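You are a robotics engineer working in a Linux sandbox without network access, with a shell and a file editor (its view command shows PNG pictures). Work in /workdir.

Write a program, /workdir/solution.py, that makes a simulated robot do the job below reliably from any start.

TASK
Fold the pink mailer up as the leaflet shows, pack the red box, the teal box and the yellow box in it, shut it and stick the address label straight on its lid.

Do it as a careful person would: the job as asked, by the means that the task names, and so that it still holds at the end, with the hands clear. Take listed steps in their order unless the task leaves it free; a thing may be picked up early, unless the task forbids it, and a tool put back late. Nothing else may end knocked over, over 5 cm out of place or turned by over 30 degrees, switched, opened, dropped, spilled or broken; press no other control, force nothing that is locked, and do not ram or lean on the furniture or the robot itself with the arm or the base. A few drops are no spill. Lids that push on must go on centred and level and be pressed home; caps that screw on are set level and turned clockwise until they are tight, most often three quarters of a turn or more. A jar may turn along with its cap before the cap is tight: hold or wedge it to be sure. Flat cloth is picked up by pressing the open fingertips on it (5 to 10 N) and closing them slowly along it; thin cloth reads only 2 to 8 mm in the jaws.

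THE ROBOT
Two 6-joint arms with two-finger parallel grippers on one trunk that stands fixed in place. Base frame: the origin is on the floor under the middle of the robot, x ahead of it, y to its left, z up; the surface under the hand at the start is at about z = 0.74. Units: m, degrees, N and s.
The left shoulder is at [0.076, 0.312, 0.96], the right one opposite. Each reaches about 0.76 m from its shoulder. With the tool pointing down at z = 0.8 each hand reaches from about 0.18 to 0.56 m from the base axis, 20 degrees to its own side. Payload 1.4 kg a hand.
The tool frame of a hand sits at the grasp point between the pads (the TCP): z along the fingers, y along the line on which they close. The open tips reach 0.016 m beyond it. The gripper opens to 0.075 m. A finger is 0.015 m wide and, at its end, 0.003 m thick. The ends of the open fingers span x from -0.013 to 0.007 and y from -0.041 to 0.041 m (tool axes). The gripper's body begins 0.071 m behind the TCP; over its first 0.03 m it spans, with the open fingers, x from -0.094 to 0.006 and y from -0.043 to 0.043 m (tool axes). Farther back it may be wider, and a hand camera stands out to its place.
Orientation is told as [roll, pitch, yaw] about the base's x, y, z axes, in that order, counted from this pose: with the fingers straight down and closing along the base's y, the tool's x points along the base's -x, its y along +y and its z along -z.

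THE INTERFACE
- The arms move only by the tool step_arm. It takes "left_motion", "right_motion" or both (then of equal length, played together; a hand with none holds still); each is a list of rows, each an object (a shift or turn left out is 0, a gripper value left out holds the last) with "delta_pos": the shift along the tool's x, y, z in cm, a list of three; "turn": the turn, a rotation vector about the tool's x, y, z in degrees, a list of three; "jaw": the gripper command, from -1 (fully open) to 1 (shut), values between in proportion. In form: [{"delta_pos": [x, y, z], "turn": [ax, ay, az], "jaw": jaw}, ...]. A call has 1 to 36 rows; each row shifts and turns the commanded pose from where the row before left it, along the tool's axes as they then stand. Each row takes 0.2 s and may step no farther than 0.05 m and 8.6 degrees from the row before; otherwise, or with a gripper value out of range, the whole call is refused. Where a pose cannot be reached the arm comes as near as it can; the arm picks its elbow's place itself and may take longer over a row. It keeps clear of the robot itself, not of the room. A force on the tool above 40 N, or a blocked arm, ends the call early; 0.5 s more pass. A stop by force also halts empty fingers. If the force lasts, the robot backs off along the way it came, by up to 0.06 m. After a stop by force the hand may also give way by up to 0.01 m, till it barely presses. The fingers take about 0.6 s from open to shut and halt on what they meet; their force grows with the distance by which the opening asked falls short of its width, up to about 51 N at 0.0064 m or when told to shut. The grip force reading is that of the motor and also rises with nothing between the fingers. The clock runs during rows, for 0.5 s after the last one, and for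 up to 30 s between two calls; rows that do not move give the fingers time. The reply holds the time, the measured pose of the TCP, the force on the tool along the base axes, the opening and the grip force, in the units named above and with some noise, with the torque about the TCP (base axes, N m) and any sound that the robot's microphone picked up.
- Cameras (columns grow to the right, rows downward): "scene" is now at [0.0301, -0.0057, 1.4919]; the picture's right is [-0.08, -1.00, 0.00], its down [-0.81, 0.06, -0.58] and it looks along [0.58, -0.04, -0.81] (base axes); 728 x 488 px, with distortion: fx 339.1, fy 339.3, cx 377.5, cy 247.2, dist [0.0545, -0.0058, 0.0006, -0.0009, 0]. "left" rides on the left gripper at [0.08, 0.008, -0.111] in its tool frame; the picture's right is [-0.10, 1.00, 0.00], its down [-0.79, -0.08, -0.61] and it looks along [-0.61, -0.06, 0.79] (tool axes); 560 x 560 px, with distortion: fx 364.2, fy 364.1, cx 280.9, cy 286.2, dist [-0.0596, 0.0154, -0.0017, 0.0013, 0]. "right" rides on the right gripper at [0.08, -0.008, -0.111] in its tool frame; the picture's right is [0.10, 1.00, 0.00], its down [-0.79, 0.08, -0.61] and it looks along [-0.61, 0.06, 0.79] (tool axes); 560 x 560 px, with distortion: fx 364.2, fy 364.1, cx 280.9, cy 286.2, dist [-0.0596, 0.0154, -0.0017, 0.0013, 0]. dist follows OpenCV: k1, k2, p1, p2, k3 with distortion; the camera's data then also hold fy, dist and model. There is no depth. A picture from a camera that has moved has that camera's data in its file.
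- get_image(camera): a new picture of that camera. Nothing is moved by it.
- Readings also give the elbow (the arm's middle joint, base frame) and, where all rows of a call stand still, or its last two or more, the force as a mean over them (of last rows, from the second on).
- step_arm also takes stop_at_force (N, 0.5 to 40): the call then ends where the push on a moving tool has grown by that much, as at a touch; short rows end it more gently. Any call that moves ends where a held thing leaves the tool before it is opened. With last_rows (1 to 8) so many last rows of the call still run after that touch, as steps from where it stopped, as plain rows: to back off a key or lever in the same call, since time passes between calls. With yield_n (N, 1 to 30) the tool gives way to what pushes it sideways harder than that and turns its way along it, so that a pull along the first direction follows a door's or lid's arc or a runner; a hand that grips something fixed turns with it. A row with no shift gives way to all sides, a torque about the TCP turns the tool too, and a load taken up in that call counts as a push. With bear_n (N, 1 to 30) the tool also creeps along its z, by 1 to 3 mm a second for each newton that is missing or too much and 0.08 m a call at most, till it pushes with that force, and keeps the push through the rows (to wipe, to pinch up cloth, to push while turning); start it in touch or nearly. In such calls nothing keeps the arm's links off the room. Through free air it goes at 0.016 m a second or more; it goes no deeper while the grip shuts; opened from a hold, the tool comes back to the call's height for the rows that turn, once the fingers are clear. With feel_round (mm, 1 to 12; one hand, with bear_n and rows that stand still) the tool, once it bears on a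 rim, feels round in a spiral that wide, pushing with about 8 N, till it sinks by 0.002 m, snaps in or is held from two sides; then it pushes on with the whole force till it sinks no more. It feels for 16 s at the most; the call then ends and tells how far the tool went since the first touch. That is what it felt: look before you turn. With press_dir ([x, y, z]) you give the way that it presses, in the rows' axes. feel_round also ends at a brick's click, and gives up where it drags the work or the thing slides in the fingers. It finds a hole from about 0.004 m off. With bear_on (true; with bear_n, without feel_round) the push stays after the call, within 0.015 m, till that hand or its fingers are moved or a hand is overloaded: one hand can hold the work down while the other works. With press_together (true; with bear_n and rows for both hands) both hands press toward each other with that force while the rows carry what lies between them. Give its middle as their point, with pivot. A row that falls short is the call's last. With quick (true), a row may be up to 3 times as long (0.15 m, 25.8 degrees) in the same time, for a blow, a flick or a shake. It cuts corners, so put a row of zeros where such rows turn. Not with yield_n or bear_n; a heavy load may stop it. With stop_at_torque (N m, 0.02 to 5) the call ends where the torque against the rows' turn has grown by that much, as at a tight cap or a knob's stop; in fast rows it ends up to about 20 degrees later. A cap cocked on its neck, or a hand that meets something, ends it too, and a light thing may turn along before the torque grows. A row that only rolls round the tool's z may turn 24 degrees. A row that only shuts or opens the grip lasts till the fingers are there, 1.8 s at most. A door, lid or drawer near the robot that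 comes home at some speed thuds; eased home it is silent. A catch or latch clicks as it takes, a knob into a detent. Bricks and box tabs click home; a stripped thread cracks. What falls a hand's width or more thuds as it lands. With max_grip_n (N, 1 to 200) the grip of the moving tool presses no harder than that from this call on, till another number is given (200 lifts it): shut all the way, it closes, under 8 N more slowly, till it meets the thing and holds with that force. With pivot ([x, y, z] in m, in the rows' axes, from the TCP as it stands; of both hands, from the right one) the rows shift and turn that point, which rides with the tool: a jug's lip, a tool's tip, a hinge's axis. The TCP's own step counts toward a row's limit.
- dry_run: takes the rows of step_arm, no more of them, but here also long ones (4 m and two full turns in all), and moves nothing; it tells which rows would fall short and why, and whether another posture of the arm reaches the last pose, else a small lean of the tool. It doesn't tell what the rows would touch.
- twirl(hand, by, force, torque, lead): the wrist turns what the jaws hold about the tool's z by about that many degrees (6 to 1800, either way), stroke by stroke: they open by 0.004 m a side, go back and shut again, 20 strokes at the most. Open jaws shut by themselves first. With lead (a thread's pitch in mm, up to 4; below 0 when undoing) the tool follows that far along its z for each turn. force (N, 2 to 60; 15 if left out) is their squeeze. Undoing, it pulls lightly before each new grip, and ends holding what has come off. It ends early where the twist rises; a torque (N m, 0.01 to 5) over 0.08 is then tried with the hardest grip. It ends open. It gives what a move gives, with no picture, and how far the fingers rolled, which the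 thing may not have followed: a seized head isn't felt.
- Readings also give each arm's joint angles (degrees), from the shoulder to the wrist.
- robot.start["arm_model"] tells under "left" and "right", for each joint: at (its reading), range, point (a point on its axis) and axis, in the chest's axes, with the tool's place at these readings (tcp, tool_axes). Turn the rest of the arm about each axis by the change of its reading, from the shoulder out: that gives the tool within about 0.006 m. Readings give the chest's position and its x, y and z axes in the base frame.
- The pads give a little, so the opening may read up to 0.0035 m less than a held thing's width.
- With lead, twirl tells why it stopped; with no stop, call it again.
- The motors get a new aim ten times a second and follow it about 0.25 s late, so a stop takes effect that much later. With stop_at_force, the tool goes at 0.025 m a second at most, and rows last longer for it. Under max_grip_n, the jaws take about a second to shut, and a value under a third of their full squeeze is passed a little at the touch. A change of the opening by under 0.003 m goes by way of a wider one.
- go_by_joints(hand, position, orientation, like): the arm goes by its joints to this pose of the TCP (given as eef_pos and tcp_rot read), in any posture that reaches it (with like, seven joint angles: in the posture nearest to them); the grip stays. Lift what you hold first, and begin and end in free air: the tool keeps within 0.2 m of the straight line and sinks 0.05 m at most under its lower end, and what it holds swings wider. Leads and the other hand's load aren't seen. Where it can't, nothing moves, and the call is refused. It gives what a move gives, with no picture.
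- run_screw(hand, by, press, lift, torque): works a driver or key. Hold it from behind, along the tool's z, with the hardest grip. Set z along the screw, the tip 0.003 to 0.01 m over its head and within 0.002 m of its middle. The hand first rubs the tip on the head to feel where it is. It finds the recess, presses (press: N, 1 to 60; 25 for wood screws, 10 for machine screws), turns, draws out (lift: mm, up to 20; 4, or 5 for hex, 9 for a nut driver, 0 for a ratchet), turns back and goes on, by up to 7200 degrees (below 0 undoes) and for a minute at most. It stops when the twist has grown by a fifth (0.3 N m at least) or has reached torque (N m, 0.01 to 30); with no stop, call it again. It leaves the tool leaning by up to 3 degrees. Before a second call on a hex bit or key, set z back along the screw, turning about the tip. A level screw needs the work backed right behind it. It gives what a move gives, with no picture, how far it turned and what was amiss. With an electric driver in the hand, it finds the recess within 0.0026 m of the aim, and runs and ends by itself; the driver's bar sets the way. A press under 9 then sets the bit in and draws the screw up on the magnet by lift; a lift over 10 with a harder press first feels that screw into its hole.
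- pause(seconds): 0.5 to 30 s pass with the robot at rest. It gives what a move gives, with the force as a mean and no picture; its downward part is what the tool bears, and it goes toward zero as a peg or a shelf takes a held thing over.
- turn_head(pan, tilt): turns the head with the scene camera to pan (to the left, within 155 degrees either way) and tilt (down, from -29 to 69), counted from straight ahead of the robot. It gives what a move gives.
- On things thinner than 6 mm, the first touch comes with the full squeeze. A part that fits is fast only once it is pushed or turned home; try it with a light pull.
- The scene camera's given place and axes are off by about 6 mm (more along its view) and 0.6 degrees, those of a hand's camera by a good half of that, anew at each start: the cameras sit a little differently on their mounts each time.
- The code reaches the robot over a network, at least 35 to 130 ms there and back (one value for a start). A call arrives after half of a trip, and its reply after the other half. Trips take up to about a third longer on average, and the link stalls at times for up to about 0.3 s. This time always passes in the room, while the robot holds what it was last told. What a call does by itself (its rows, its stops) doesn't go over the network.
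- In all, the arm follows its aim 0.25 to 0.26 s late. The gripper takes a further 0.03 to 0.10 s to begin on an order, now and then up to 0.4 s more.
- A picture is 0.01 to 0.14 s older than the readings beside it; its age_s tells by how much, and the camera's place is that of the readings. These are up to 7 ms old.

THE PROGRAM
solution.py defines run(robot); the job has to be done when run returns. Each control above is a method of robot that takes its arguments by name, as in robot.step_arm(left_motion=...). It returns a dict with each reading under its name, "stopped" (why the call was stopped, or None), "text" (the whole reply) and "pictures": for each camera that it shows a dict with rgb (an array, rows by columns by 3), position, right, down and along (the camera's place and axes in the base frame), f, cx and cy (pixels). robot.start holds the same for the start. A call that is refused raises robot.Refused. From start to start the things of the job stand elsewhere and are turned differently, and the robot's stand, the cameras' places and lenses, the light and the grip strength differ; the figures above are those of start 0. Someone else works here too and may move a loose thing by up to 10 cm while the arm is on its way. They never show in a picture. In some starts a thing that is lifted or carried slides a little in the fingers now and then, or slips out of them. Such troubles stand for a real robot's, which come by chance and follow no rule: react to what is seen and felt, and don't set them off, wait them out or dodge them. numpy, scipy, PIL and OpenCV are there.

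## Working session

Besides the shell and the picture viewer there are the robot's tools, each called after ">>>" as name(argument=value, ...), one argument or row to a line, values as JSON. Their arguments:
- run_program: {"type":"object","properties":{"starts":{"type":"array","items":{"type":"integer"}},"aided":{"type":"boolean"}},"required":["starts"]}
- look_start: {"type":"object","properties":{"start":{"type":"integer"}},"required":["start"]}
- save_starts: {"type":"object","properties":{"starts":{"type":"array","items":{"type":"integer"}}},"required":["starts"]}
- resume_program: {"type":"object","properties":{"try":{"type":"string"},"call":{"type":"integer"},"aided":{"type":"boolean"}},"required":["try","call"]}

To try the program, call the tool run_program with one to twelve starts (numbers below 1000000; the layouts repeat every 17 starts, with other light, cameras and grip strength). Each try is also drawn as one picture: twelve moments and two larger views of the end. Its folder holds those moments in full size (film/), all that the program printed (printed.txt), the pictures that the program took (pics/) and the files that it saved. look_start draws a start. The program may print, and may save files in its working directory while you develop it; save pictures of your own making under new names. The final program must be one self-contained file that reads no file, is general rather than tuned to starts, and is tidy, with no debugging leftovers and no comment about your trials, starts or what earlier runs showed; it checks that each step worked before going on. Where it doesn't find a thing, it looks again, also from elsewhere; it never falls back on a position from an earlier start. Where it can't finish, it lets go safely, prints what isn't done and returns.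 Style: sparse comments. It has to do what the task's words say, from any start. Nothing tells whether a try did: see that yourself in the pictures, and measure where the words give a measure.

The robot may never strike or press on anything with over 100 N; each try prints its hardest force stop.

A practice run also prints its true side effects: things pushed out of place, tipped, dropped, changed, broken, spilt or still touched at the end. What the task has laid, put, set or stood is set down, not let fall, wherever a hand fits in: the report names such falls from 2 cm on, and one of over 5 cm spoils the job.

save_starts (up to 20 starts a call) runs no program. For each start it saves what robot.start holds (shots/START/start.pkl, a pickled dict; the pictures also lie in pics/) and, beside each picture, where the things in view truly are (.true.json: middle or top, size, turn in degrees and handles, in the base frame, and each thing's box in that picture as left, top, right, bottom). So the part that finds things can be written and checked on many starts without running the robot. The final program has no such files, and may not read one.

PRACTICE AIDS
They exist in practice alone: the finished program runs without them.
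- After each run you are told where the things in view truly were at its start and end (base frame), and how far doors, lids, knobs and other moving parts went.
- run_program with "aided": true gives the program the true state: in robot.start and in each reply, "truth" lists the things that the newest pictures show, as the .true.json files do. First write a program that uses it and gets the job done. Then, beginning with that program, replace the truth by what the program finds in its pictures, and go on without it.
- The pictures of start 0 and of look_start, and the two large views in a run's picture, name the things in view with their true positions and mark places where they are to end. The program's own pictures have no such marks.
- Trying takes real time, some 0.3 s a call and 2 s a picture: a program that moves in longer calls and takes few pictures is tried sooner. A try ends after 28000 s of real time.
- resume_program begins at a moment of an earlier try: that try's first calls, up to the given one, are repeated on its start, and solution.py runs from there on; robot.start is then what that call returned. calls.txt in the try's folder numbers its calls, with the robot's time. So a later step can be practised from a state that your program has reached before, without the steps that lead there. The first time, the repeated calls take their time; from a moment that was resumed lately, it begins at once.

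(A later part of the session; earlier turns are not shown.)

```bash
cd /workdir; sed -n 112,226p runs/092_start0/log.txt | cut -c1-175; ls -la --time-style=full-iso runs/092_start7/v001.pkl runs/092_start7/log.txt runs/092_start0/log.txt
```

```text
   peek 49 r [3.7 1.9 0.3] e [-0.1 -0.1 0.8 -0.1 0.2 0] 121 0.89 | M430,52,-67
   miss right [-1.3 4.3 8] [-0.4 -0.9 0.1]
clamp    r c [-58 -41 31] d [0 12 22] w 1.3 F [-1 1 0] | M439,59,-67/3 BW87 FW86 LID-21 RBE-32
led      r c [-58 -53 22] d [-3 16 25] w 1.3 F [-1 2 5] | M434,57,-66/1 BW86 LID-21 RBE-32
led      r c [17 -91 20] d [-20 16 27] w 1.6 F [-4 2 6] | M426,18,-47/2 BW86 FW93 LID-21 RBE-32 ROW2
led      r c [110 -111 19] d [-15 21 27] w 1.3 F [-3 -1 4] | M453,-49,-20/1 BW86 LID-21 RBE-32
led      r c [171 -118 20] d [-23 19 25] w 1.3 F [-3 -3 11] | M449,-70,11 BW85 FW86 LID-21 RBE-32
led      r c [179 -116 21] d [-22 20 25] w 1.3 F [-4 -3 9] | M454,-77,11 BW85 FW86 LID-21 RBE-32
led      r c [178 -116 21] d [-21 20 25] w 1.3 F [-2 1 9] | M454,-77,11 BW85 FW86 LID-21 RBE-32
   look 50 s [15 -2.6 5.6] LBE-37 LFE3 RBE-31 RFE6 B84 F1 F48 LID-21 284 0.96 | M466,-78,16 
   ways 2 12 19.03
   peek 51 l [-1.9 -1.7 -0.4] e [0.1 0.1 1.1 -0.1 0 0] 136 0.89 | M466,-78,16
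press    l c [18 69 -1] d [-2 1 0] w 0 F [0 0 13] | M466,-78,16 BW84 FW50 LBE-34 LID-21
   peek 52 r [-1.6 -1.1 0.3] e [0.1 0 1.7 0.4 -0.2 0] 80 0.8 | M466,-78,16
swing    r c [-85 -56 39] d [18 -1 8] w 0 F [-1 0 -1] | M467,-78,16 BW84 FW81 LBE-34
swing    r c [-47 -56 46] d [15 -3 4] w 0 F [-3 0 0] | M468,-78,17 BW83 FW116 LBE-34
swing    r c [-20 -56 30] d [8 -3 4] w 0 F [-5 -1 4] | M468,-78,17 BW83 FW142 LBE-34 LFE-6 RBE-32 RFE-6
swing    r c [-14 -56 21] d [7 -3 6] w 0 F [-6 -1 8] | M468,-78,17 BW83 FW149 LBE-34 LFE-22 RBE-32 RFE-22
back     r c [-108 -56 88] d [3 1 4] w 0 F [2 0 -1] | M468,-78,17 BW83 FW76 LBE-34 LFE-9 LID-21 RFE-9
   look 53 s [1.1 -0.7 1] LBE-36 LFE-9 RBE-35 RFE-8 B83 F1 F78 LID-22 344 0.97 | M468,-78,17 LFE-9 RFE-9
== crease the front wall: call 199 t 290.6 view 53 M468,-78,17 LFE-9 RFE-9 
-- fold the left ears in 
   ways 0 12 8.56
   peek 54 r [-1.1 1.3 0.2] e [0 -0.1 -0.2 0.1 0 0] 80 0.86 | M468,-78,17
clamp    r c [-59 -53 32] d [4 0 1] w 1 F [-1 0 1] | M470,-79,17/1 BW84 LFE-9 LID-21 RBE-33 RFE-3
   peek 55 l [2.3 -0.2 -0.3] e [-0.1 0 1.3 0.7 0 0] 133 0.88 | M471,-79,17/1
ear      l c [52 54 6] d [4 -1 5] w 0 F [-2 2 2] | M472,-78,16 BW80 LBE172 LFE-9 RFE-2
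back     l c [18 149 84] d [-2 -1 2] w 0 F [1 -1 -1] | M472,-78,17/1 LFE-9 RFE-3
   peek 56 l [-0.1 -0.8 0] e [0 0 -1.7 0 0.1 0] 187 0.78 | M472,-77,17/1
ear      l c [-46 54 34] d [1 2 -1] w 0 F [0 3 1] | M470,-76,18 BW79 LFE172 RBE-26 RFE-4
back     l c [-28 124 102] d [1 1 -1] w 0 F [-1 0 -2] | M470,-77,18 RFE-3
   look 57 s [2 1.8 1.3] LBE81 LFE86 RBE-27 RFE-4 B80 F1 F76 LID-23 362 0.97 | M470,-77,18 RFE-6
== fold the left ears in: call 220 t 327.6 view 57 M470,-77,18 RFE-6 
-- fold the right ears in 
goal [425 -60 0] -99 7.51 24
carry right 1 (-58, -45, 32, (90, 0, 0)) 25
   miss right [0.5 7.2 -4.1] [-1.1 -1.5 -0.2]
   peek 58 r [-1.1 -0.7 0] e [0 0 0.7 0 0 0] 57 0.81 | M470,-77,18
clamp    r c [-59 -45 31] d [2 0 2] w 1.3 F [-1 0 0] | M469,-75,18/2 BW82 LID-22 RBE-26 RFE-6
led      r c [-62 -45 33] d [1 0 1] w 1.3 F [2 0 -1] | M465,-78,18/1 BW82 LID-22 RBE-31 RFE-6
led      r c [-109 10 33] d [1 0 2] w 1.3 F [2 0 0] | M421,-55,0/2 BW82 LID-22 RBE-33 RFE-6
led      r c [-109 11 32] d [0 -1 2] w 1.3 F [1 0 -1] | M421,-56,0/2 BW82 LID-22 RBE-33 RFE-6
led      r c [-108 11 32] d [3 0 3] w 1.3 F [-1 -1 0] | M424,-53,0/3 BW82 FW86 LID-22 RBE-29 RFE-6
   look 59 s [2.3 2.2 -0.5] LBE94 LFE86 RBE-31 RFE-5 B83 F1 F77 LID-23 357 0.99 | M424,-53,0 
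   ways 1 0 7.51
   peek 60 l [-2.6 -2 -0.1] e [0.1 0.1 2.8 0.4 -0.1 0] 170 0.96 | M424,-53,0
clamp    l c [-61 53 29] d [0 0 1] w 1.3 F [-1 0 1] | M419,-55,-1/1 BW80 LID-22 RFE-6
!! route right 25 2 [1 16] 3.65 3.65 65.32 10.72 21.35
   peek 61 r [-2.2 -3.1 -0.2] e [0.1 0.1 -2.5 0 -0.1 0] 88 0.85 | M419,-55,-1/1
ear      r c [46 -58 9] d [11 2 6] w 0 F [-2 0 1] | M424,-49,0 BW49 RBE172 RFE-6
back     r c [12 -153 87] d [5 0 6] w 0 F [1 -1 0] | M424,-50,0 RFE-6
   miss right [7 0.9 4.3] [-0.5 -0.6 -1.2]
   peek 62 r [-2.9 3.7 0.3] e [0.1 -0.1 -0.7 -0.1 0 0] 150 0.78 | M424,-50,0
   miss right [-7.3 -1.8 -3.4] [0.9 -0.5 0.8]
ear      r c [-49 -51 33] d [4 -1 2] w 0 F [1 -2 0] | M427,-52,-2 BW63 RFE172
back     r c [-30 -121 101] d [4 2 6] w 0 F [0 0 0] | M425,-52,-1 
   look 63 s [1.2 0.8 -1] LBE88 LFE86 RBE96 RFE86 B73 F-0 F78 LID-25 346 0.95 | M425,-52,-1 
== fold the right ears in: call 252 t 384.1 view 63 M425,-52,-1  
-- roll the right wall 
   ways 1 0 17.46
   peek 64 l [-1.4 -1.1 -0.1] e [0.1 0 2 0 0 0] 68 0.65 | M425,-52,-1
   look 65 s [0.1 -0.3 0] LBE88 LFE86 RBE96 RFE86 B87 F0 F78 LID-20 176 0.7 | M425,-52,-1 
clamp    l c [-58 55 32] d [0 -2 1] w 1.3 F [-2 0 0] | M423,-54,-2 BW66 LID-22
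   miss right [8.5 -5.5 -0.6] [-1 -1.5 0.8]
   peek 66 r [-3.3 -0.6 -0.6] e [0.1 0 -1.5 -0.1 -0.1 0] 54 0.47 | M423,-54,-2
   look 67 s [-0.7 2.9 -0.7] LBE88 LFE86 RBE82 RFE86 B81 F-0 F78 LID-23 108 0.65 | M423,-54,-2 
rolled   l c [-66 64 41] d [2 -1 3] w 1.3 F [0 0 1] | M426,-47,-2/21 BW66 FW76 LOW21
side     r c [-20 -197 75] d [2 0 3] w 0 F [1 -2 0] | M426,-46,-1/21 BW66 FW76 LOW21
side     r c [-20 -183 103] d [4 0 7] w 0 F [0 -1 0] | M427,-46,-1/21 FW76 LOW21 RIW4 ROW8 RWT4
side     r c [-20 -162 126] d [4 -1 8] w 0 F [0 -1 -2] | M427,-46,-1/21 FW76 LOW21 RIW9 ROW17 RWT10
side     r c [-20 -119 149] d [6 -1 6] w 0 F [0 -1 -1] | M427,-45,-1/21 FW76 LOW21 RIW9 ROW39 RWT10
side     r c [-18 -114 119] d [2 -4 1] w 30.1 F [1 0 1] | M428,-46,-1/13 FW76 LOW13 RIW5 ROW62 RWT6
side     r c [-17 -100 88] d [2 -4 1] w 49.9 F [0 -1 2] | M429,-47,-1/6 BW66 FW80 LOW8 RIW4 ROW85 RWT5
side     r c [-18 -74 67] d [4 -7 -1] w 47.7 F [1 -2 1] | M431,-45,0/1 BW66 LOW8 RBE96 RFE111 RIW13 RWT42
side     r c [-18 -71 54] d [6 -3 5] w 46.1 F [-3 -1 3] | M431,-44,0/1 BW66 LOW8 RBE97 RFE99 RIW38 RWT48
side     r c [-19 -73 42] d [7 1 9] w 39 F [-1 -1 2] | M431,-44,0 BW66 LOW8 RBE93 RFE95 RIW80 RWT31
side     r c [-20 -77 30] d [8 6 18] w 27.8 F [-5 -2 10] | M431,-44,0 BW66 LOW8 RIW100 RWT22
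side     r c [-20 -82 22] d [8 9 25] w 23.4 F [-2 -2 12] | M431,-44,0 BW66 LOW8 RFE93 RIW113 RWT17
sq       r c [-20 -88 22] d [10 12 26] w 21.8 F [-1 0 10] | M431,-44,0 BW66 LOW8 RFE97 RIW113 RWT18
sq       r c [-20 -88 22] d [10 12 28] w 23.7 F [-4 -1 15] | M431,-44,0 BW66 LOW8 RIW107 RWT19
sq       r c [-20 -88 9] d [9 13 38] w 24 F [-7 -4 28] | M431,-44,0 BW66 LOW8 RIW106 RWT18
sq       r c [-20 -88 9] d [5 13 34] w 24 F [-5 -4 32] | M431,-44,0 BW66 LOW8 RFE93 RIW106 RWT18
off      r c [-18 -71 125] d [9 -2 5] w 46.1 F [1 0 0] | M429,-46,-1 BW66 LOW8 RBE86 RIW63 ROW51 RWT24
   look 68 s [5.2 5.3 0.8] LBE90 LFE86 RBE25 RFE86 RI90 RO43 RT84 B73 F-0 F78 LID-24 375 0.97 | M429,-46,-1 LOW8 RIW63 RWT24
   clicks 0
== roll the right wall (not yet): call 283 t 429.4 view 68 M429,-46,-1 LOW8 RIW63 RWT24 
-- roll the right wall 1
   ways 1 0 14.78
   miss left [4.3 4.8 -8.7] [-1.4 1.3 -0.7]
   peek 69 l [-2.5 -2.2 0.5] e [0.1 0.1 1.3 -0.1 0.1 0] 72 0.67 | M429,-46,-1
clamp    l c [-61 52 31] d [-4 -1 -1] w 1.3 F [-1 0 0] | M420,-47,-2 BW68 LOW8 RBE86 RIW63
   peek 70 r [1.2 2.6 0] e [0 -0.1 -0.4 0 0 0] 62 0.33 | M421,-47,-2
   look 71 s [-7 -0.4 -1.1] LBE90 LFE86 RBE25 RFE86 RI90 RO42 RT84 B75 F-0 F77 LID-24 180 0.96 | M421,-47,-2 
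rolled   l c [-63 64 40] d [-1 0 1] w 1.3 F [1 -2 0] | M423,-40,-1/20 BW68 FW76 LOW20 RIW63 RWT24
side     r c [-20 -197 75] d [0 2 2] w 0 F [0 0 1] | M423,-40,-1/20 FW76 LOW20 RIW63 ROW50 RWT24
side     r c [-20 -183 103] d [7 2 6] w 0 F [0 1 -1] | M423,-40,-1/20 FW76 LOW20 RIW63 ROW50 RWT24
side     r c [-20 -162 126] d [6 2 5] w 0 F [0 -1 -1] | M423,-40,-1/20 FW76 LOW20 RBE86 RIW63 ROW50 RWT24
side     r c [-20 -119 149] d [6 1 6] w 0 F [1 0 0] | M423,-40,-1/20 FW76 LOW20 RBE86 RIW63 ROW50 RWT24
side     r c [-18 -114 119] d [3 -4 -2] w 30.1 F [0 1 1] | M425,-40,-1/13 FW76 LOW13 RBE86 RIW63 ROW50 RWT24
side     r c [-17 -100 88] d [3 -3 -2] w 50.2 F [1 -1 0] | M425,-42,-1/6 FW80 LOW8 RBE86 RIW68 ROW50 RWT25
side     r c [-18 -74 67] d [2 2 5] w 47.7 F [0 -1 0] | M426,-41,-1 LOW8 RIW63 ROW86 RWT24
side     r c [-18 -71 54] d [4 -1 1] w 45.8 F [-1 0 3] | M426,-42,-1 LOW8 RBE95 RIW73 ROW84 RWT28
side     r c [-19 -73 42] d [5 5 11] w 40.3 F [-3 -2 9] | M426,-41,-1 LOW8 RBE108 RFE105 RWT12
side     r c [-20 -77 30] d [9 10 25] w 33.6 F [-5 -5 14] | M429,-39,-1 LOW8 RBE106 RFE121 RIW101
side     r c [-20 -82 22] d [9 15 34] w 32.6 F [-6 -7 19] | M429,-39,-1 LOW8 RBE106 RFE158 RIW106 RWT-5
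sq       r c [-20 -88 22] d [10 19 35] w 32 F [-4 -3 15] | M429,-39,-1 LOW8 RBE105 RFE158 RIW108 RWT-6
sq       r c [-20 -88 22] d [11 17 35] w 32.3 F [-5 0 14] | M430,-39,-1 LOW8 RBE101 RFE110 RIW101 RWT3
sq       r c [-20 -88 9] d [9 17 41] w 32.3 F [-9 -3 29] | M430,-39,-1 LOW8 RBE101 RFE116 RIW100 RWT4
sq       r c [-20 -88 9] d [7 16 39] w 32.3 F [-5 -4 33] | M430,-39,-1 LOW8 RBE101 RFE120 RIW100 RWT5
off      r c [-18 -71 125] d [7 -2 4] w 45.8 F [0 0 -1] | M429,-38,-1 LOW8 RIW64 ROW52 RWT11
   look 72 s [7.4 8 1.2] LBE91 LFE86 RBE53 RFE86 RI42 RO45 RT38 B75 F-0 F77 LID-24 381 0.97 | M429,-39,-1 LOW8 RIW64 RWT11
   clicks 0
== roll the right wall (not yet): call 313 t 477.8 view 72 M429,-39,-1 LOW8 RIW64 RWT11 
-- roll the right wall 2
   ways 1 0 11.46
-rw-r--r-- 1 agent agent  20760 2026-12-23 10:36:53.734476958 +0000 runs/092_start0/log.txt
-rw-r--r-- 1 agent agent  28349 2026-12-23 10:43:48.744829187 +0000 runs/092_start7/log.txt
-rw-r--r-- 1 agent agent 406295 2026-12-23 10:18:10.006750476 +0000 runs/092_start7/v001.pkl
```

```bash
cd /workdir; ls runs | tail -42 | tr '\n' ' '; grep -l "click" runs/0[5-8]*/log.txt | tr '\n' ' '; f=$(grep -l "click" runs/08*/log.txt | head -1); grep -B14 -A3 -m1 "click" $f | cut -c1-170; for s in 1 7 16; do echo S$s; grep -m14 -E "^(side|sq|upright) " runs/092_start$s/log.txt | tail -9| cut -c1-150; done
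```

```text
089_start10 089_start13 089_start15 089_start2 089_start3 089_start4 089_start5 089_start6 089_start7 089_start8 090_start0 090_start1 090_start10 090_start13 090_start15 090_start4 090_start5 090_start6 090_start7 090_start8 091_start0 091_start1 091_start10 091_start13 091_start15 091_start2 091_start3 091_start4 091_start5 091_start6 091_start7 091_start8 092_start0 092_start1 092_start10 092_start12 092_start16 092_start2 092_start3 092_start4 092_start6 092_start7 runs/089_start13/log.txt rolled   l c [-58 68 42] d [3 2 2] w 1.2 F [1 -1 1] | M460,-163,-2/17 BW85 LBE86 LFE78 LOW14 LWT2 RFE76
side     r c [-15 -83 40] d [4 4 2] w 55.2 F [0 0 2] | M462,-166,-1/2 LBE86 LFE78 LOW3 RIW33 RWT86
side     r c [-16 -81 28] d [3 5 1] w 35.8 F [1 0 2] | M462,-166,-1/2 BW84 LBE86 LFE78 LOW3 RIW58
side     r c [-16 -84 8] d [2 4 1] w 25.9 F [1 0 1] | M461,-167,-1/2 LBE86 LFE78 LOW3 RIW78
sq       r c [-16 -88 9] d [2 5 0] w 13 F [1 2 1] | M461,-168,-1/2 LBE86 LFE78 LOW3 RIW98 RWT77
sq       r c [-16 -88 9] d [2 2 0] w 7.9 F [0 1 0] | M461,-167,-1/2 LBE86 LFE78 LOW3 RIW104 RWT76
sq       r c [-16 -88 9] d [2 2 0] w 5.5 F [2 1 0] | M461,-168,-1/2 LBE86 LFE78 LOW3 RIW105 RWT75
sq       r c [-16 -88 9] d [2 2 0] w 7.2 F [1 0 -1] | M461,-168,-1/2 LBE86 LFE78 LOW3 RIW103 RWT77
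off      r c [-16 -88 85] d [1 1 0] w 25.2 F [0 0 -1] | M461,-168,-1/2 LBE86 LFE78 LOW3 RIW102 RWT77
   look 58 s [5 3.8 -0.4] LBE88 LFE79 RBE87 RFE91 RI90 RO92 RT90 B85 F2 F77 LID-18 371 0.98 | M462,-168,-2 RIW102 RWT77
== roll the right wall: call 256 t 428.3 view 58 M462,-168,-2 RIW102 RWT77 
-- lock the right wall 
   ways 5 0 41.86
   look 59 r [4.2 -1.3 0.5] LBE88 LFE79 B86 F2 LID-19 63 0.9 | M462,-168,-2 
   >> ['heard: click, click']
top      r c [0 -87 63] d [-5 -1 -2] w 0 F [0 1 14] | M462,-168,-2 BW84 FW86 LID-16
   clicks 2
   look 60 s [-4.5 1.1 -0.6] LBE88 LFE79 B86 F2 LID-18 400 0.99 | M462,-168,-2 
S1
side     r c [-14 -100 89] d [-1 0 0] w 50.3 F [0 -1 0] | M496,-148,-14/6 FW78 LBE87 LOW7 RIW4 RWT11
side     r c [-14 -74 68] d [-3 0 -1] w 48 F [0 -1 1] | M497,-145,-14 FW87 LBE87 LOW2 RBE99 RFE129 RIW13 RWT43
side     r c [-15 -71 55] d [-1 0 0] w 45.6 F [-2 -1 2] | M497,-144,-14 FW87 LBE87 LOW2 RBE99 RFE109 RIW37 RWT52
side     r c [-16 -73 43] d [0 3 4] w 39.4 F [-3 1 2] | M497,-144,-13 FW87 LBE87 LOW2 RIW72 RWT41
side     r c [-16 -77 31] d [1 3 12] w 27.3 F [-3 -3 9] | M497,-144,-13 FW87 LBE87 LOW2 RFE93 RIW101 RWT29
side     r c [-17 -82 23] d [1 3 19] w 17.5 F [-3 -1 10] | M497,-144,-13 FW87 LBE87 LOW2 RIW120 RWT27
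sq       r c [-17 -88 23] d [3 6 19] w 16.4 F [-2 0 10] | M497,-144,-13 FW87 LBE87 LOW2 RIW118 RWT30
sq       r c [-17 -88 23] d [3 7 20] w 19.5 F [-3 0 12] | M497,-144,-13 FW87 LBE87 LOW2 RIW112 RWT31
sq       r c [-17 -88 10] d [2 7 31] w 19.5 F [-7 -2 23] | M497,-144,-13 FW87 LBE87 LOW2 RIW112 RWT30
S7
side     r c [-12 -118 119] d [3 -3 0] w 30.2 F [0 -1 1] | M455,-206,-17/11 FW73 LOW11 RBE86 RIW6 ROW62 RWT6
side     r c [-11 -104 88] d [1 -2 -1] w 49.7 F [0 0 0] | M455,-207,-17/5 FW77 LOW7 RIW5 ROW85 RWT5
side     r c [-10 -78 67] d [1 -4 0] w 47.9 F [0 -2 2] | M455,-208,-17/1 FW87 LOW7 RBE94 RFE96 RIW14 RWT42
side     r c [-11 -75 54] d [3 0 3] w 45.7 F [0 -1 0] | M455,-208,-17/1 FW87 LOW7 RFE94 RIW12 RWT74
side     r c [-12 -77 42] d [3 2 4] w 39.2 F [-1 -1 2] | M455,-208,-17/1 FW87 LOW7 RIW11 RWT101
side     r c [-12 -81 30] d [7 6 6] w 29.5 F [-1 0 2] | M455,-208,-17/1 BW86 FW87 LOW7 RIW34 RWT103
side     r c [-13 -86 22] d [7 6 6] w 19.8 F [0 0 2] | M455,-208,-17/1 BW86 FW87 LOW7 RIW55 RWT103
sq       r c [-13 -92 22] d [8 7 7] w 13 F [0 1 -2] | M454,-208,-17 BW86 LOW7 RIW79
sq       r c [-13 -92 22] d [8 7 7] w 13 F [2 1 -1] | M454,-208,-17 BW86 LOW7 RIW80
S16
side     r c [-19 -114 119] d [1 -2 -1] w 30 F [1 -1 0] | M371,-130,-1/12 FW76 LFE93 LOW12 RBE82 RIW6 ROW62 RWT9
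side     r c [-18 -100 88] d [1 -1 0] w 49.9 F [1 0 1] | M372,-132,-1/5 FW80 LFE93 LOW7 RIW4 ROW87 RWT7
side     r c [-18 -74 67] d [1 -3 0] w 48 F [0 -1 1] | M373,-133,-1/1 LFE93 LOW7 RBE96 RFE104 RIW13 RWT47
side     r c [-18 -71 54] d [2 -1 3] w 45.6 F [1 -1 1] | M373,-133,-1/1 BW72 LFE93 LOW7 RBE98 RFE100 RIW37 RWT51
side     r c [-19 -73 42] d [4 1 5] w 38.6 F [0 0 2] | M373,-133,-1/1 BW72 LFE93 LOW7 RBE94 RFE94 RIW77 RWT36
side     r c [-20 -77 30] d [5 3 12] w 29.6 F [-3 -2 12] | M373,-133,-1/1 BW72 LFE93 LOW7 RFE94 RIW103 RWT26
side     r c [-20 -82 22] d [6 4 19] w 23 F [-5 -1 20] | M373,-133,-1 BW72 LFE93 LOW7 RFE93 RIW116 RWT24
sq       r c [-20 -88 22] d [7 5 19] w 15.2 F [-3 0 16] | M373,-133,-1 BW72 LFE93 LOW7 RIW119 RWT34
sq       r c [-20 -88 22] d [7 7 19] w 20.3 F [-4 -2 16] | M373,-133,-1 BW73 LFE93 LOW7 RIW113 RWT32
```

```bash
cd /workdir; for s in 0 1 2 4 6 7 10 16; do echo S$s; grep -E "^ear " runs/092_start$s/log.txt | cut -c10-130; done; sed -n '/^def roll_wall/,/^def seat/p' old/src_089/i_side.py | head -50
```

```text
S0
l c [52 54 6] d [4 -1 5] w 0 F [-2 2 2] | M472,-78,16 BW80 LBE172 LFE-9 RFE-2
l c [-46 54 34] d [1 2 -1] w 0 F [0 3 1] | M470,-76,18 BW79 LFE172 RBE-26 RFE-4
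r c [46 -58 9] d [11 2 6] w 0 F [-2 0 1] | M424,-49,0 BW49 RBE172 RFE-6
r c [-49 -51 33] d [4 -1 2] w 0 F [1 -2 0] | M427,-52,-2 BW63 RFE172
S1
l c [56 52 7] d [6 1 7] w 0 F [-2 0 0] | M489,-118,8 BW77 LBE172 LID-16
l c [-38 47 32] d [3 -2 5] w 0 F [0 3 0] | M490,-120,7 BW80 LFE172 RBE-23
r c [49 -55 7] d [-2 -4 -1] w 0 F [-3 -1 2] | M487,-165,-18/1 BW55 RBE141
r c [-45 -51 33] d [2 -2 0] w 0 F [1 -1 0] | M488,-162,-18 BW78 LOW2 RBE73 RFE172
S2
l c [50 62 8] d [5 -1 2] w 0 F [-2 1 0] | M354,3,-13 BW79 LBE172
l c [-43 57 31] d [0 0 1] w 0 F [1 3 0] | M355,5,-11 BW80 LFE172 RBE-23
r c [50 -62 9] d [8 0 4] w 0 F [-3 -1 1] | M366,4,6/1 BW60 RBE172
r c [-44 -55 33] d [0 -3 1] w 0 F [0 -2 0] | M367,3,4/1 BW63 RFE172
S4
l c [62 60 7] d [-1 1 3] w 0 F [-2 1 0] | M444,-63,0 BW82 FW87 LBE172 LID-20
l c [-35 58 31] d [1 0 1] w 0 F [1 2 1] | M443,-63,0 BW83 LFE172 RBE-35
r c [65 -65 11] d [-3 1 -7] w 0 F [0 0 1] | M402,-56,5 BW83 LID-20 RBE-35
r c [-37 -64 32] d [1 -2 0] w 0 F [1 -2 0] | M403,-58,3 BW83 RBE-35 RFE172
r c [63 -64 11] d [3 1 5] w 0 F [-2 -1 0] | M413,-54,2/1 BW80 LID-20 RBE-34
r c [-38 -62 32] d [2 -4 0] w 0 F [1 -3 -1] | M413,-56,1 BW83 RBE-35 RFE172
S6
l c [47 61 -1] d [4 -1 1] w 0 F [-2 0 1] | M393,-170,1 BW82 LBE172
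l c [-46 56 32] d [0 1 0] w 0 F [1 1 0] | M392,-169,3 BW82 LFE172 RBE-29
r c [49 -55 7] d [-1 -1 -1] w 0 F [-2 0 1] | M408,-163,2 BW72 FW87 RBE168
r c [-49 -51 33] d [1 -2 0] w 0 F [1 -1 -1] | M407,-163,1 BW69 FW87 RBE86 RFE172
S7
l c [52 57 6] d [4 1 2] w 0 F [-2 2 0] | M405,-180,-1 BW78 LBE172 LID-5
l c [-43 54 30] d [1 2 -1] w 0 F [1 5 2] | M405,-180,-1 BW78 LFE172
r c [49 -55 7] d [2 -1 1] w 0 F [-4 0 0] | M436,-203,-12 BW65 FW87 RBE172
r c [-50 -51 32] d [-1 -4 -1] w 0 F [1 -1 -1] | M435,-205,-14 BW64 FW87 RFE172
S10
l c [50 55 5] d [5 -2 1] w 0 F [-2 1 -1] | M362,-115,-10 BW72 LBE172 LFE-12 LLW-6 RFE-2
l c [-46 53 32] d [-1 0 1] w 0 F [1 0 0] | M358,-112,-7 BW76 LFE172 RBE-16 RFE-3
S16
l c [50 57 8] d [1 3 5] w 0 F [-3 2 1] | M361,-116,-10/1 BW72 LBE172 LFE-8 RFE-2
l c [-49 55 32] d [2 3 -2] w 0 F [0 2 0] | M362,-114,-9 BW74 LFE172 RBE-15 RFE-4
r c [42 -60 10] d [5 1 5] w 0 F [-2 0 0] | M373,-135,0/1 BW58 LFE93 RBE172 RFE-6
r c [-56 -58 34] d [3 -3 1] w 0 F [1 -2 0] | M373,-136,-2/1 BW63 LFE93 RFE172
```

```bash
cd /workdir; grep -A1 -E "^upright " runs/092_start*/log.txt | cut -c14-170; sed -n 270,360p runs/092_start7/log.txt | grep -v "^led\|peek\|miss" | cut -c1-160
```

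```text
t16/log.txt:upright  r c [27 -89 32] d [1 -6 2] w 1.6 F [-2 0 6] | M370,-137,-3 BW71 LFE93 RBE82
t16/log.txt-off      r c [-18 -100 85] d [2 -1 -1] w 40.6 F [0 1 0] | M370,-137,-2 LFE93 RBE82

t7/log.txt:upright  r c [34 -91 32] d [-4 -5 2] w 1.8 F [-4 1 8] | M453,-213,-19/1 BW89 FW86 RBE83
t7/log.txt-off      r c [-10 -102 85] d [2 1 2] w 40 F [1 0 -1] | M452,-213,-19/1 FW86 RBE83
   look 90 s [13.7 -2.6 0.7] LBE95 LFE86 RBE-21 RFE-19 B85 F4 F74 LID-10 252 0.73 | M425,-198,-13 
   ways 1 0 7.51
   look 92 s [0.2 0.5 0] LBE95 LFE86 RBE-21 RFE-18 B85 F3 F73 LID-10 138 0.64 | M425,-198,-13 
clamp    l c [-58 55 32] d [13 -4 11] w 1.4 F [0 0 1] | M436,-207,-14/1 BW80 FW86 LID-6
!! route right 24 3 [0 18] 7.45 7.45 55.23 9.71 17.55
   look 94 s [9.8 -8.8 -0.4] LBE95 LFE86 RBE-26 RFE1 B84 F2 F73 LID-11 214 0.88 | M435,-206,-13/1 
ear      r c [49 -55 7] d [2 -1 1] w 0 F [-4 0 0] | M436,-203,-12 BW65 FW87 RBE172
back     r c [15 -150 85] d [2 -1 0] w 0 F [0 1 -1] | M435,-204,-13 
ear      r c [-50 -51 32] d [-1 -4 -1] w 0 F [1 -1 -1] | M435,-205,-14 BW64 FW87 RFE172
back     r c [-31 -121 100] d [3 -3 -1] w 0 F [1 1 0] | M435,-205,-14 FW87
   look 96 s [8.5 0.3 -3.9] LBE88 LFE86 RBE92 RFE86 B91 F3 F73 LID-7 181 0.5 | M444,-207,-17 FW52
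   look 97 s [8.6 0.3 -3.8] LBE90 LFE86 RBE91 RFE86 B66 F6 F48 LID-8 317 0.92 | M444,-207,-17 FW52
== fold the right ears in: call 371 t 599.9 view 97 M444,-207,-17 FW52 
-- roll the right wall 
   ways 1 0 8.23
clamp    l c [-58 53 31] d [9 -4 11] w 1.4 F [1 0 1] | M452,-212,-18/1 BW68 FW85
clamp    r c [49 -90 42] d [-2 -6 1] w 1.8 F [-3 1 3] | M453,-212,-19/1 BW66 FW86 RBE83
upright  r c [34 -91 32] d [-4 -5 2] w 1.8 F [-4 1 8] | M453,-213,-19/1 BW89 FW86 RBE83
off      r c [-10 -102 85] d [2 1 2] w 40 F [1 0 -1] | M452,-213,-19/1 FW86 RBE83
rolled   l c [-66 65 40] d [8 -2 9] w 1.4 F [2 -1 1] | M454,-208,-18/19 BW89 FW73 LOW19
side     r c [-16 -200 75] d [1 -1 0] w 0 F [-1 -2 1] | M454,-207,-18/19 BW89 FW73 LOW19
side     r c [-15 -187 103] d [2 -2 1] w 0 F [-1 0 -1] | M454,-207,-17/19 FW73 LOW19 RBE83 RIW5 ROW8 RWT5
side     r c [-15 -166 126] d [2 -2 2] w 0 F [0 -1 -2] | M455,-207,-17/19 FW73 LOW19 RBE83 RIW10 ROW17 RWT10
side     r c [-14 -122 149] d [4 -3 2] w 0 F [-1 0 0] | M455,-207,-17/19 FW73 LOW19 RBE84 RIW10 ROW39 RWT11
side     r c [-12 -118 119] d [3 -3 0] w 30.2 F [0 -1 1] | M455,-206,-17/11 FW73 LOW11 RBE86 RIW6 ROW62 RWT6
side     r c [-11 -104 88] d [1 -2 -1] w 49.7 F [0 0 0] | M455,-207,-17/5 FW77 LOW7 RIW5 ROW85 RWT5
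side     r c [-10 -78 67] d [1 -4 0] w 47.9 F [0 -2 2] | M455,-208,-17/1 FW87 LOW7 RBE94 RFE96 RIW14 RWT42
side     r c [-11 -75 54] d [3 0 3] w 45.7 F [0 -1 0] | M455,-208,-17/1 FW87 LOW7 RFE94 RIW12 RWT74
side     r c [-12 -77 42] d [3 2 4] w 39.2 F [-1 -1 2] | M455,-208,-17/1 FW87 LOW7 RIW11 RWT101
side     r c [-12 -81 30] d [7 6 6] w 29.5 F [-1 0 2] | M455,-208,-17/1 BW86 FW87 LOW7 RIW34 RWT103
side     r c [-13 -86 22] d [7 6 6] w 19.8 F [0 0 2] | M455,-208,-17/1 BW86 FW87 LOW7 RIW55 RWT103
sq       r c [-13 -92 22] d [8 7 7] w 13 F [0 1 -2] | M454,-208,-17 BW86 LOW7 RIW79
sq       r c [-13 -92 22] d [8 7 7] w 13 F [2 1 -1] | M454,-208,-17 BW86 LOW7 RIW80
sq       r c [-13 -92 9] d [7 7 17] w 13 F [-2 0 14] | M454,-208,-17 BW86 FW87 LOW7 RIW80
sq       r c [-13 -92 9] d [7 8 10] w 14.4 F [-2 1 18] | M454,-208,-17 BW86 FW87 LOW7 RIW80
off      r c [-11 -75 125] d [5 -2 3] w 46.1 F [0 0 -1] | M453,-209,-17 LOW7 RIW54 ROW51 RWT57
   look 101 s [21.7 -6.5 -1.7] LBE97 LFE86 RBE84 RFE86 RI14 RO45 RT94 B88 F5 F47 LID-9 313 0.89 | M463,-214,-18 FW53 RIW52 ROW50 RWT56
   clicks 0
== roll the right wall (not yet): call 406 t 659.3 view 101 M463,-214,-18 FW53 RIW52 ROW50 RWT56 
-- roll the right wall 1
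goal [455 -200 10] -13.05 18.49 48
carry right -1 (-58, -45, 32, (-90, 0, 0)) 25
clamp    r c [-61 42 32] d [9 3 5] w 1.4 F [1 0 1] | M474,-215,-18 BW83 FW87 LOW6 LID-6 RIW52
   look 103 s [12.9 4.3 0.7] LBE97 LFE86 RBE84 RFE107 RI14 RO43 RT93 B86 F5 F50 LID-10 350 0.95 | M467,-202,11 
   ways 1 0 18.49
clamp    l c [-58 55 33] d [4 -2 2] w 1.4 F [-1 3 0] | M472,-206,10/1 BW81 LFE86 LOW6 LID-6
rolled   l c [-66 68 42] d [0 1 0] w 1.4 F [0 -1 -1] | M470,-197,11/19 BW81 FW76 LFE86 LOW19 ROW49 RWT56
side     r c [-14 -199 74] d [-1 2 0] w 0 F [2 -1 0] | M470,-197,11/19 FW75 LFE86 LOW19 RIW52 ROW49 RWT56
side     r c [-14 -186 103] d [-1 3 -1] w 0 F [-1 0 -1] | M470,-197,11/19 FW75 LFE86 LOW19 RIW52 ROW49 RWT56
side     r c [-14 -165 126] d [-1 1 0] w 0 F [2 -1 0] | M470,-197,11/19 FW75 LFE86 LOW19 RIW52 ROW49 RWT56
side     r c [-14 -122 148] d [-1 2 -1] w 0 F [1 0 -1] | M470,-197,11/19 FW75 LFE86 LOW19 RIW52 ROW49 RWT56
side     r c [-12 -117 119] d [-1 -1 -2] w 30.2 F [-1 2 0] | M471,-199,11/12 FW75 LFE86 LOW12 RIW52 ROW49 RWT56
side     r c [-11 -103 88] d [-1 0 -1] w 50.4 F [-2 1 1] | M470,-200,11/5 FW79 LFE86 LOW7 RIW52 ROW49 RWT56
side     r c [-11 -77 66] d [2 -7 11] w 47.9 F [-2 -3 9] | M471,-200,11/1 LFE86 LOW7 RBE101 RIW26 ROW70 RWT78
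side     r c [-12 -74 54] d [10 -9 16] w 46.4 F [0 -3 6] | M471,-200,11/1 LFE86 LOW7 RBE94 RIW25 ROW68 RWT80
side     r c [-13 -76 42] d [12 -14 21] w 38.9 F [0 -5 10] | M471,-200,11/1 LFE86 LOW7 RBE87 RIW30 ROW63 RWT77
side     r c [-14 -80 30] d [12 -9 31] w 29.5 F [-3 -2 15] | M471,-200,11/1 LFE86 LOW7 RBE99 RIW37 ROW68 RWT71
side     r c [-14 -85 21] d [13 0 39] w 21.2 F [-5 1 21] | M471,-200,11/1 LFE86 LOW7 RBE103 RIW54 ROW71 RWT56
sq       r c [-14 -91 21] d [13 4 39] w 12.6 F [-5 2 18] | M471,-200,11/1 LFE86 LOW7 RBE97 RIW57 ROW68 RWT54
sq       r c [-14 -91 21] d [15 2 39] w 0 F [-4 2 17] | M472,-200,11/1 LFE86 LOW7 RBE85 RIW60 ROW63 RWT52
sq       r c [-14 -91 8] d [14 3 48] w 0 F [-7 1 30] | M472,-200,11/1 LFE86 LOW7 RBE86 RIW64 ROW63 RWT49
sq       r c [-14 -91 8] d [10 4 43] w 0 F [-8 2 33] | M472,-200,11/1 LFE86 LOW7 RBE86 RIW65 ROW63 RWT48
off      r c [-12 -74 125] d [1 -6 -1] w 46.4 F [-1 0 -1] | M472,-201,11/1 LFE86 LOW7 RIW45 ROW51 RWT57
   look 106 s [17.9 2 -1.6] LBE97 LFE86 RBE63 RFE100 RI90 RO47 RT89 B88 F5 F50 LID-9 337 0.93 | M485,-200,10 FW52 RIW45 ROW50 RWT57
   clicks 0
== roll the right wall (not yet): call 447 t 723.1 view 106 M485,-200,10 FW52 RIW45 ROW50 RWT57 
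-- roll the right wall 2
   ways 1 0 12.51
```

```bash
cd /workdir; grep -n -B14 -A8 "tag='sq'" old/src_089/i_side.py | cut -c1-190 | head -60; grep -E "^(sq|top) |click" runs/089_start*/log.txt runs/0[5-8]*_start11/log.txt 2>/dev/null| cut -c6-150 | tail -30
```

```text
63-    check(rig, m.arm)
64-    rig.expect(*[{name + 'back ear': back, name + 'front ear': front} for back, front in product((78, 0), repeat=2)])
65-    m.go(BACK_EAR[1], speed=0.08, free=True)
66-    m.go(*pushing(BACK_EAR[2:], 1), speed=0.08, tag='ear')
67-    m.go(*[(x, y, 9, hand, None, FREE) for x, y, _, hand in BACK_EAR[-2:3:-1]], (28, 122, 12), (15, 150, 85), speed=0.08, tag='back')
68-    m.go(FRONT_EAR[0], free=True)
69-    m.go(FRONT_EAR[1], speed=0.08, free=True)
70-    m.go(*pushing(FRONT_EAR[2:], 1), speed=0.08, tag='ear')
71-    m.go((*FRONT_EAR[-2], None, None, FREE), (*FRONT_EAR[-3], None), (-28, 118, 36), (-28, 125, 100), speed=0.08, tag='back')
72-    let_go(hold)
73-
74-
75-def squeeze(m):
76-    for opening in (0.013, 0.008, SHUT, 0.008):
77:        m.go((-16, 88, 9, None, opening, FREE), wait=2, tag='sq')
78-    m.go((-16, 88, 9, None, 0.025), (-16, 88, 9), (-16, 88, 85), tag='off')
79-
80-
81-def seat(rig, side):
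82-    """Presses on the top of a double wall till both its tabs have clicked."""
83-    rig.fix({SIDES[side] + part: 90 for part in ('outer', 'top', 'inner', 'back ear', 'front ear')} | {'front': 87})
84-    m = arrange(rig, [[Way(Frame(rig, arm, flip=side), [(0, 87, 85, (heading, -8, 0), SHUT), (0, 87, 63)]) for arm in rig.arms for heading in (-60, 0, 60)]])[0]
85-    m, above, before = m.frame, m.points[0], rig.clicks
089_start2/log.txt:sq       r c [-16 -88 9] d [-2 -2 -4] w 1.1 F [0 0 0] | M507,0,16/1 LBE81 LFE81 LOW8 RBE84 RIW134 ROW6 RWT39
089_start2/log.txt:sq       r c [-16 -88 9] d [-2 -1 -4] w 8.1 F [1 0 0] | M507,-3,16/1 LBE81 LFE81 LOW8 RBE79 RIW83 ROW13 RWT22
089_start7/log.txt:sq       r c [-16 -88 9] d [9 9 26] w 15.8 F [-6 0 22] | M386,-203,-11 LBE77 LFE83 LOW7 RFE94 RIW122 RWT35
089_start7/log.txt:sq       r c [-7 -80 34] d [0 0 0] w 11.2 F [-1 0 0] | M385,-204,-11 LBE77 LFE83 LOW7 RIW124 RWT44
089_start7/log.txt:sq       r c [-16 -88 9] d [8 4 21] w 6.5 F [-8 1 28] | M385,-204,-11 LBE77 LFE83 LOW7 RIW129 RWT48
089_start7/log.txt:sq       r c [-16 -88 9] d [12 6 14] w 8.3 F [-4 0 18] | M386,-204,-11 BW72 LBE77 LFE83 LOW7 RIW128 RWT47
087_start11/log.txt:sq       r c [-16 -88 9] d [4 -2 0] w 12.6 F [1 1 0] | M463,-42,-12/1 LBE83 LFE3 RBE83 RFE82 RWT40
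087_start11/log.txt:sq       r c [-16 -88 9] d [4 -3 1] w 7.4 F [1 2 -1] | M463,-42,-12/1 LBE83 LFE3 RBE83 RFE84 RWT40
087_start11/log.txt:sq       r c [-16 -88 9] d [4 0 2] w 1.1 F [1 1 0] | M463,-43,-12/1 BW86 LBE83 LFE4 RBE83 RWT40
087_start11/log.txt:sq       r c [-16 -88 9] d [4 -1 2] w 8.3 F [-1 1 0] | M463,-43,-12/1 LBE83 LFE4 RBE83 RFE86 RWT40
087_start11/log.txt:sq       r c [-16 -88 9] d [2 -2 0] w 13.3 F [1 1 0] | M465,-38,-12 LBE83 LFE4 LWT5 RBE83 RFE79 RWT43
087_start11/log.txt:sq       r c [-16 -88 9] d [2 -3 0] w 8.6 F [1 1 -1] | M465,-38,-12 LBE83 LFE4 LWT5 RBE83 RFE82 RWT43
087_start11/log.txt:sq       r c [-16 -88 9] d [2 0 1] w 1.1 F [0 2 0] | M465,-39,-12/1 LBE83 LFE4 LWT5 RBE83 RWT43
087_start11/log.txt:sq       r c [-16 -88 9] d [2 0 1] w 8.3 F [0 0 -1] | M465,-39,-12/1 LBE83 LFE4 LWT5 RBE83 RFE86 RWT43
087_start11/log.txt:sq       r c [-16 -88 9] d [4 -1 -2] w 12.8 F [0 0 0] | M463,-40,-13/7 BW80 LBE83 LFE3 RBE83 RFE98 ROW7 RWT42
087_start11/log.txt:sq       r c [-16 -88 9] d [4 -4 -2] w 7.7 F [1 0 -1] | M462,-40,-13/7 LBE83 LFE3 LWT5 RBE83 RFE95 ROW7 RWT42
087_start11/log.txt:sq       r c [-16 -88 9] d [5 0 0] w 2 F [0 -2 -1] | M464,-36,-12/5 LBE83 LFE3 LWT5 RBE83 ROW5 RWT42
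087_start11/log.txt:sq       r c [-16 -88 9] d [6 -1 1] w 8.1 F [1 0 0] | M465,-35,-12/5 LBE83 LFE3 LWT5 RBE83 RFE86 ROW5 RWT42
087_start11/log.txt:sq       r c [-16 -88 9] d [2 -3 0] w 12.8 F [2 1 1] | M462,-36,-14 LBE83 LFE4 LWT6 RBE84 RFE80 RWT43
087_start11/log.txt:sq       r c [-16 -88 9] d [2 -3 0] w 7.4 F [1 1 -1] | M462,-36,-14 LBE83 LFE4 LWT6 RBE84 RFE82 RWT43
087_start11/log.txt:sq       r c [-16 -88 9] d [3 0 1] w 1.1 F [0 2 1] | M462,-37,-14/1 BW84 LBE83 LFE4 RBE84 RWT43
087_start11/log.txt:sq       r c [-16 -88 9] d [3 -1 1] w 8.3 F [1 1 0] | M462,-37,-14/1 BW84 LBE83 LFE4 RBE84 RFE86 RWT43
087_start11/log.txt:sq       r c [-16 -88 9] d [2 -1 0] w 13 F [0 2 0] | M461,-33,-14 LBE83 LFE4 LWT6 RBE84 RFE83 RWT44
087_start11/log.txt:sq       r c [-16 -88 9] d [3 -1 1] w 7.9 F [-1 0 -1] | M461,-33,-14 LBE83 LFE4 LWT6 RBE84 RFE86 RWT44
087_start11/log.txt:sq       r c [-16 -88 9] d [3 0 1] w 1.1 F [1 2 0] | M461,-33,-14 BW82 LBE83 LFE4 RBE84 RWT44
087_start11/log.txt:sq       r c [-16 -88 9] d [3 0 1] w 8.3 F [1 1 -1] | M461,-33,-14 BW82 LBE83 LFE4 RBE84 RFE87 RWT44
087_start11/log.txt:sq       r c [-16 -88 9] d [3 -2 2] w 13.3 F [2 2 -1] | M459,-30,-16/1 BW85 LBE83 LFE4 RBE83 RFE81 RWT44
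087_start11/log.txt:sq       r c [-16 -88 9] d [2 -2 2] w 8.5 F [1 1 -1] | M459,-30,-16/1 BW85 LBE83 LFE4 RBE83 RFE83 RWT44
087_start11/log.txt:sq       r c [-16 -88 9] d [3 1 2] w 1.1 F [2 1 2] | M459,-31,-16/1 BW85 LBE83 LFE4 RBE83 RWT44
087_start11/log.txt:sq       r c [-16 -88 9] d [3 1 2] w 8.1 F [2 1 0] | M459,-31,-16/1 BW85 LBE83 LFE4 RBE83 RFE87 RWT44
```

```bash
cd /workdir; for s in 1 4 6 7; do echo S$s; sed -n '/^-- crease/,/^== crease/p' runs/092_start$s/log.txt | grep -v "^led\|miss\|^clamp" | tail -11 | cut -c1-150; done
```

```text
S1
   look 46 s [17.5 3.2 0.7] LBE-28 LFE3 RBE-18 RFE8 B82 F-0 F48 LID-17 273 0.94 | M490,-114,11 
   ways 2 14 10.2
   peek 47 l [-1.5 -2.5 -0.4] e [0.1 0.1 1.3 -0.1 0 0] 148 0.95 | M490,-114,11
press    l c [18 68 -1] d [1 1 0] w 0 F [-2 0 13] | M490,-114,11 BW81 FW50 LBE-25 LID-16
   peek 48 r [-1.9 0.6 -0.1] e [0.1 0 -1.3 0.3 -0.2 0] 82 0.82 | M490,-114,11
swing    r c [-88 -54 41] d [17 -3 10] w 0 F [0 1 -2] | M490,-114,11 BW81 FW77 LBE-25
swing    r c [-50 -54 50] d [25 -4 17] w 0 F [-2 0 0] | M490,-114,11 BW81 FW51 LBE-25
swing    r c [-20 -54 32] d [10 -7 0] w 0 F [-1 0 0] | M490,-114,11 BW81 FW50 LBE-25 RBE-20
back     r c [-108 -54 91] d [4 0 2] w 0 F [1 0 -1] | M490,-114,11 BW81 FW50 LBE-25 LID-16
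   look 49 s [0.3 -0.1 0] LBE-27 LFE-1 RBE-19 RFE-2 B81 F-0 F51 LID-17 287 0.99 | M490,-114,11 
== crease the front wall: call 178 t 265.8 view 49 M490,-114,11  
S4
   ways 2 12 17.92
   peek 50 l [0.8 -2.4 0] e [0 0.1 0.3 0 0 0] 136 0.93 | M481,-65,12
press    l c [20 67 0] d [-1 -1 0] w 0 F [-2 -1 12] | M481,-65,12 BW84 FW51 LBE-35 LID-20
   peek 51 r [0.8 -2.3 0.7] e [0 0.1 0.7 0.3 -0.1 0] 143 0.78 | M481,-65,12
swing    r c [-86 -59 38] d [14 2 10] w 0 F [-1 0 -2] | M481,-65,12 BW84 FW71 LBE-35
swing    r c [-52 -58 48] d [22 1 16] w 0 F [-1 0 0] | M481,-65,12 BW84 FW52 LBE-35
swing    r c [-20 -58 34] d [9 -1 1] w 0 F [-1 0 0] | M481,-65,12 BW84 FW51 LBE-35 RBE-33
swing    r c [-12 -58 22] d [0 -3 -8] w 0 F [-1 0 0] | M481,-65,12 BW84 FW51 LBE-35 RBE-33
back     r c [-105 -59 89] d [2 1 2] w 0 F [1 -1 -2] | M481,-65,12 BW84 FW51 LBE-35 LID-20
   look 52 s [0.3 0 0] LBE-35 LFE-0 RBE-33 RFE1 B84 F-1 F52 LID-19 280 0.95 | M482,-65,12 
== crease the front wall: call 196 t 321.7 view 52 M482,-65,12  
S6
   ways 5 17 15.68
   peek 50 r [-0.9 0.6 0.3] e [0 0 1.1 -0.1 0.1 0] 126 0.91 | M422,-129,-48
press    r c [19 -70 -1] d [-1 -2 0] w 0 F [0 0 16] | M422,-129,-48 BW82 FW53 LID-20 RBE-30
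   peek 51 l [9.5 -4.7 -0.5] e [-0.4 0.2 4.3 -0.5 -0.3 0] 125 0.71 | M422,-129,-48
swing    l c [-77 60 34] d [10 2 8] w 0 F [-3 -1 0] | M422,-129,-48 BW82 FW80 RBE-30
swing    l c [-46 60 45] d [17 3 16] w 0 F [-2 0 1] | M423,-129,-49 BW82 FW56 RBE-30
swing    l c [-15 60 34] d [10 3 1] w 0 F [-5 -1 0] | M423,-129,-49 BW82 FW54 LBE-30 RBE-30
swing    l c [-2 59 19] d [-7 2 -18] w 0 F [-1 1 1] | M423,-129,-49 BW82 FW54 LBE-30 RBE-30
back     l c [-95 60 86] d [6 1 4] w 0 F [2 1 0] | M423,-129,-49 BW82 FW54 LID-20 RBE-30
   look 52 s [0.5 -0.2 -0.3] LBE-29 LFE6 RBE-31 RFE-1 B83 F-3 F48 LID-20 285 0.97 | M423,-129,-49 LID-20 RBE-30 TF-2
== crease the front wall: call 191 t 283.1 view 52 M423,-129,-49 LID-20 RBE-30 TF-2 
S7
   ways 5 5 9.73
   peek 59 r [-1.4 1.3 0.3] e [0.1 -0.1 2.6 0.1 -0.1 0] 75 0.74 | M479,-229,-29
press    r c [18 -69 -3] d [1 2 3] w 0 F [-1 0 15] | M483,-228,-28 BW81 FW51 LID-5 RBE-22
   peek 60 l [2.6 -0.6 0.4] e [-0.1 0 -0.6 -0.3 -0.2 0] 130 0.8 | M483,-228,-28
swing    l c [-88 55 37] d [12 2 10] w 0 F [0 0 -1] | M484,-228,-28 BW81 FW66 RBE-22
swing    l c [-55 55 50] d [15 3 14] w 0 F [-3 0 1] | M484,-228,-29 BW81 FW75 RBE-22
swing    l c [-24 56 40] d [10 10 -2] w 0 F [-5 1 1] | M484,-228,-29 BW81 FW52 RBE-22
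swing    l c [-10 56 24] d [-10 12 -22] w 0 F [-5 1 1] | M484,-228,-29 BW81 FW52 RBE-22
back     l c [-104 55 91] d [-1 0 -3] w 0 F [2 -1 -1] | M484,-228,-29 BW81 FW52 LID-5 RBE-22
   look 61 s [5.3 1.8 0.1] LBE-25 LFE-0 RBE-23 RFE1 B84 F3 F46 LID-10 263 0.95 | M484,-227,-29 FW52 RBE-22
== crease the front wall: call 244 t 381.4 view 61 M484,-227,-29 FW52 RBE-22 
```

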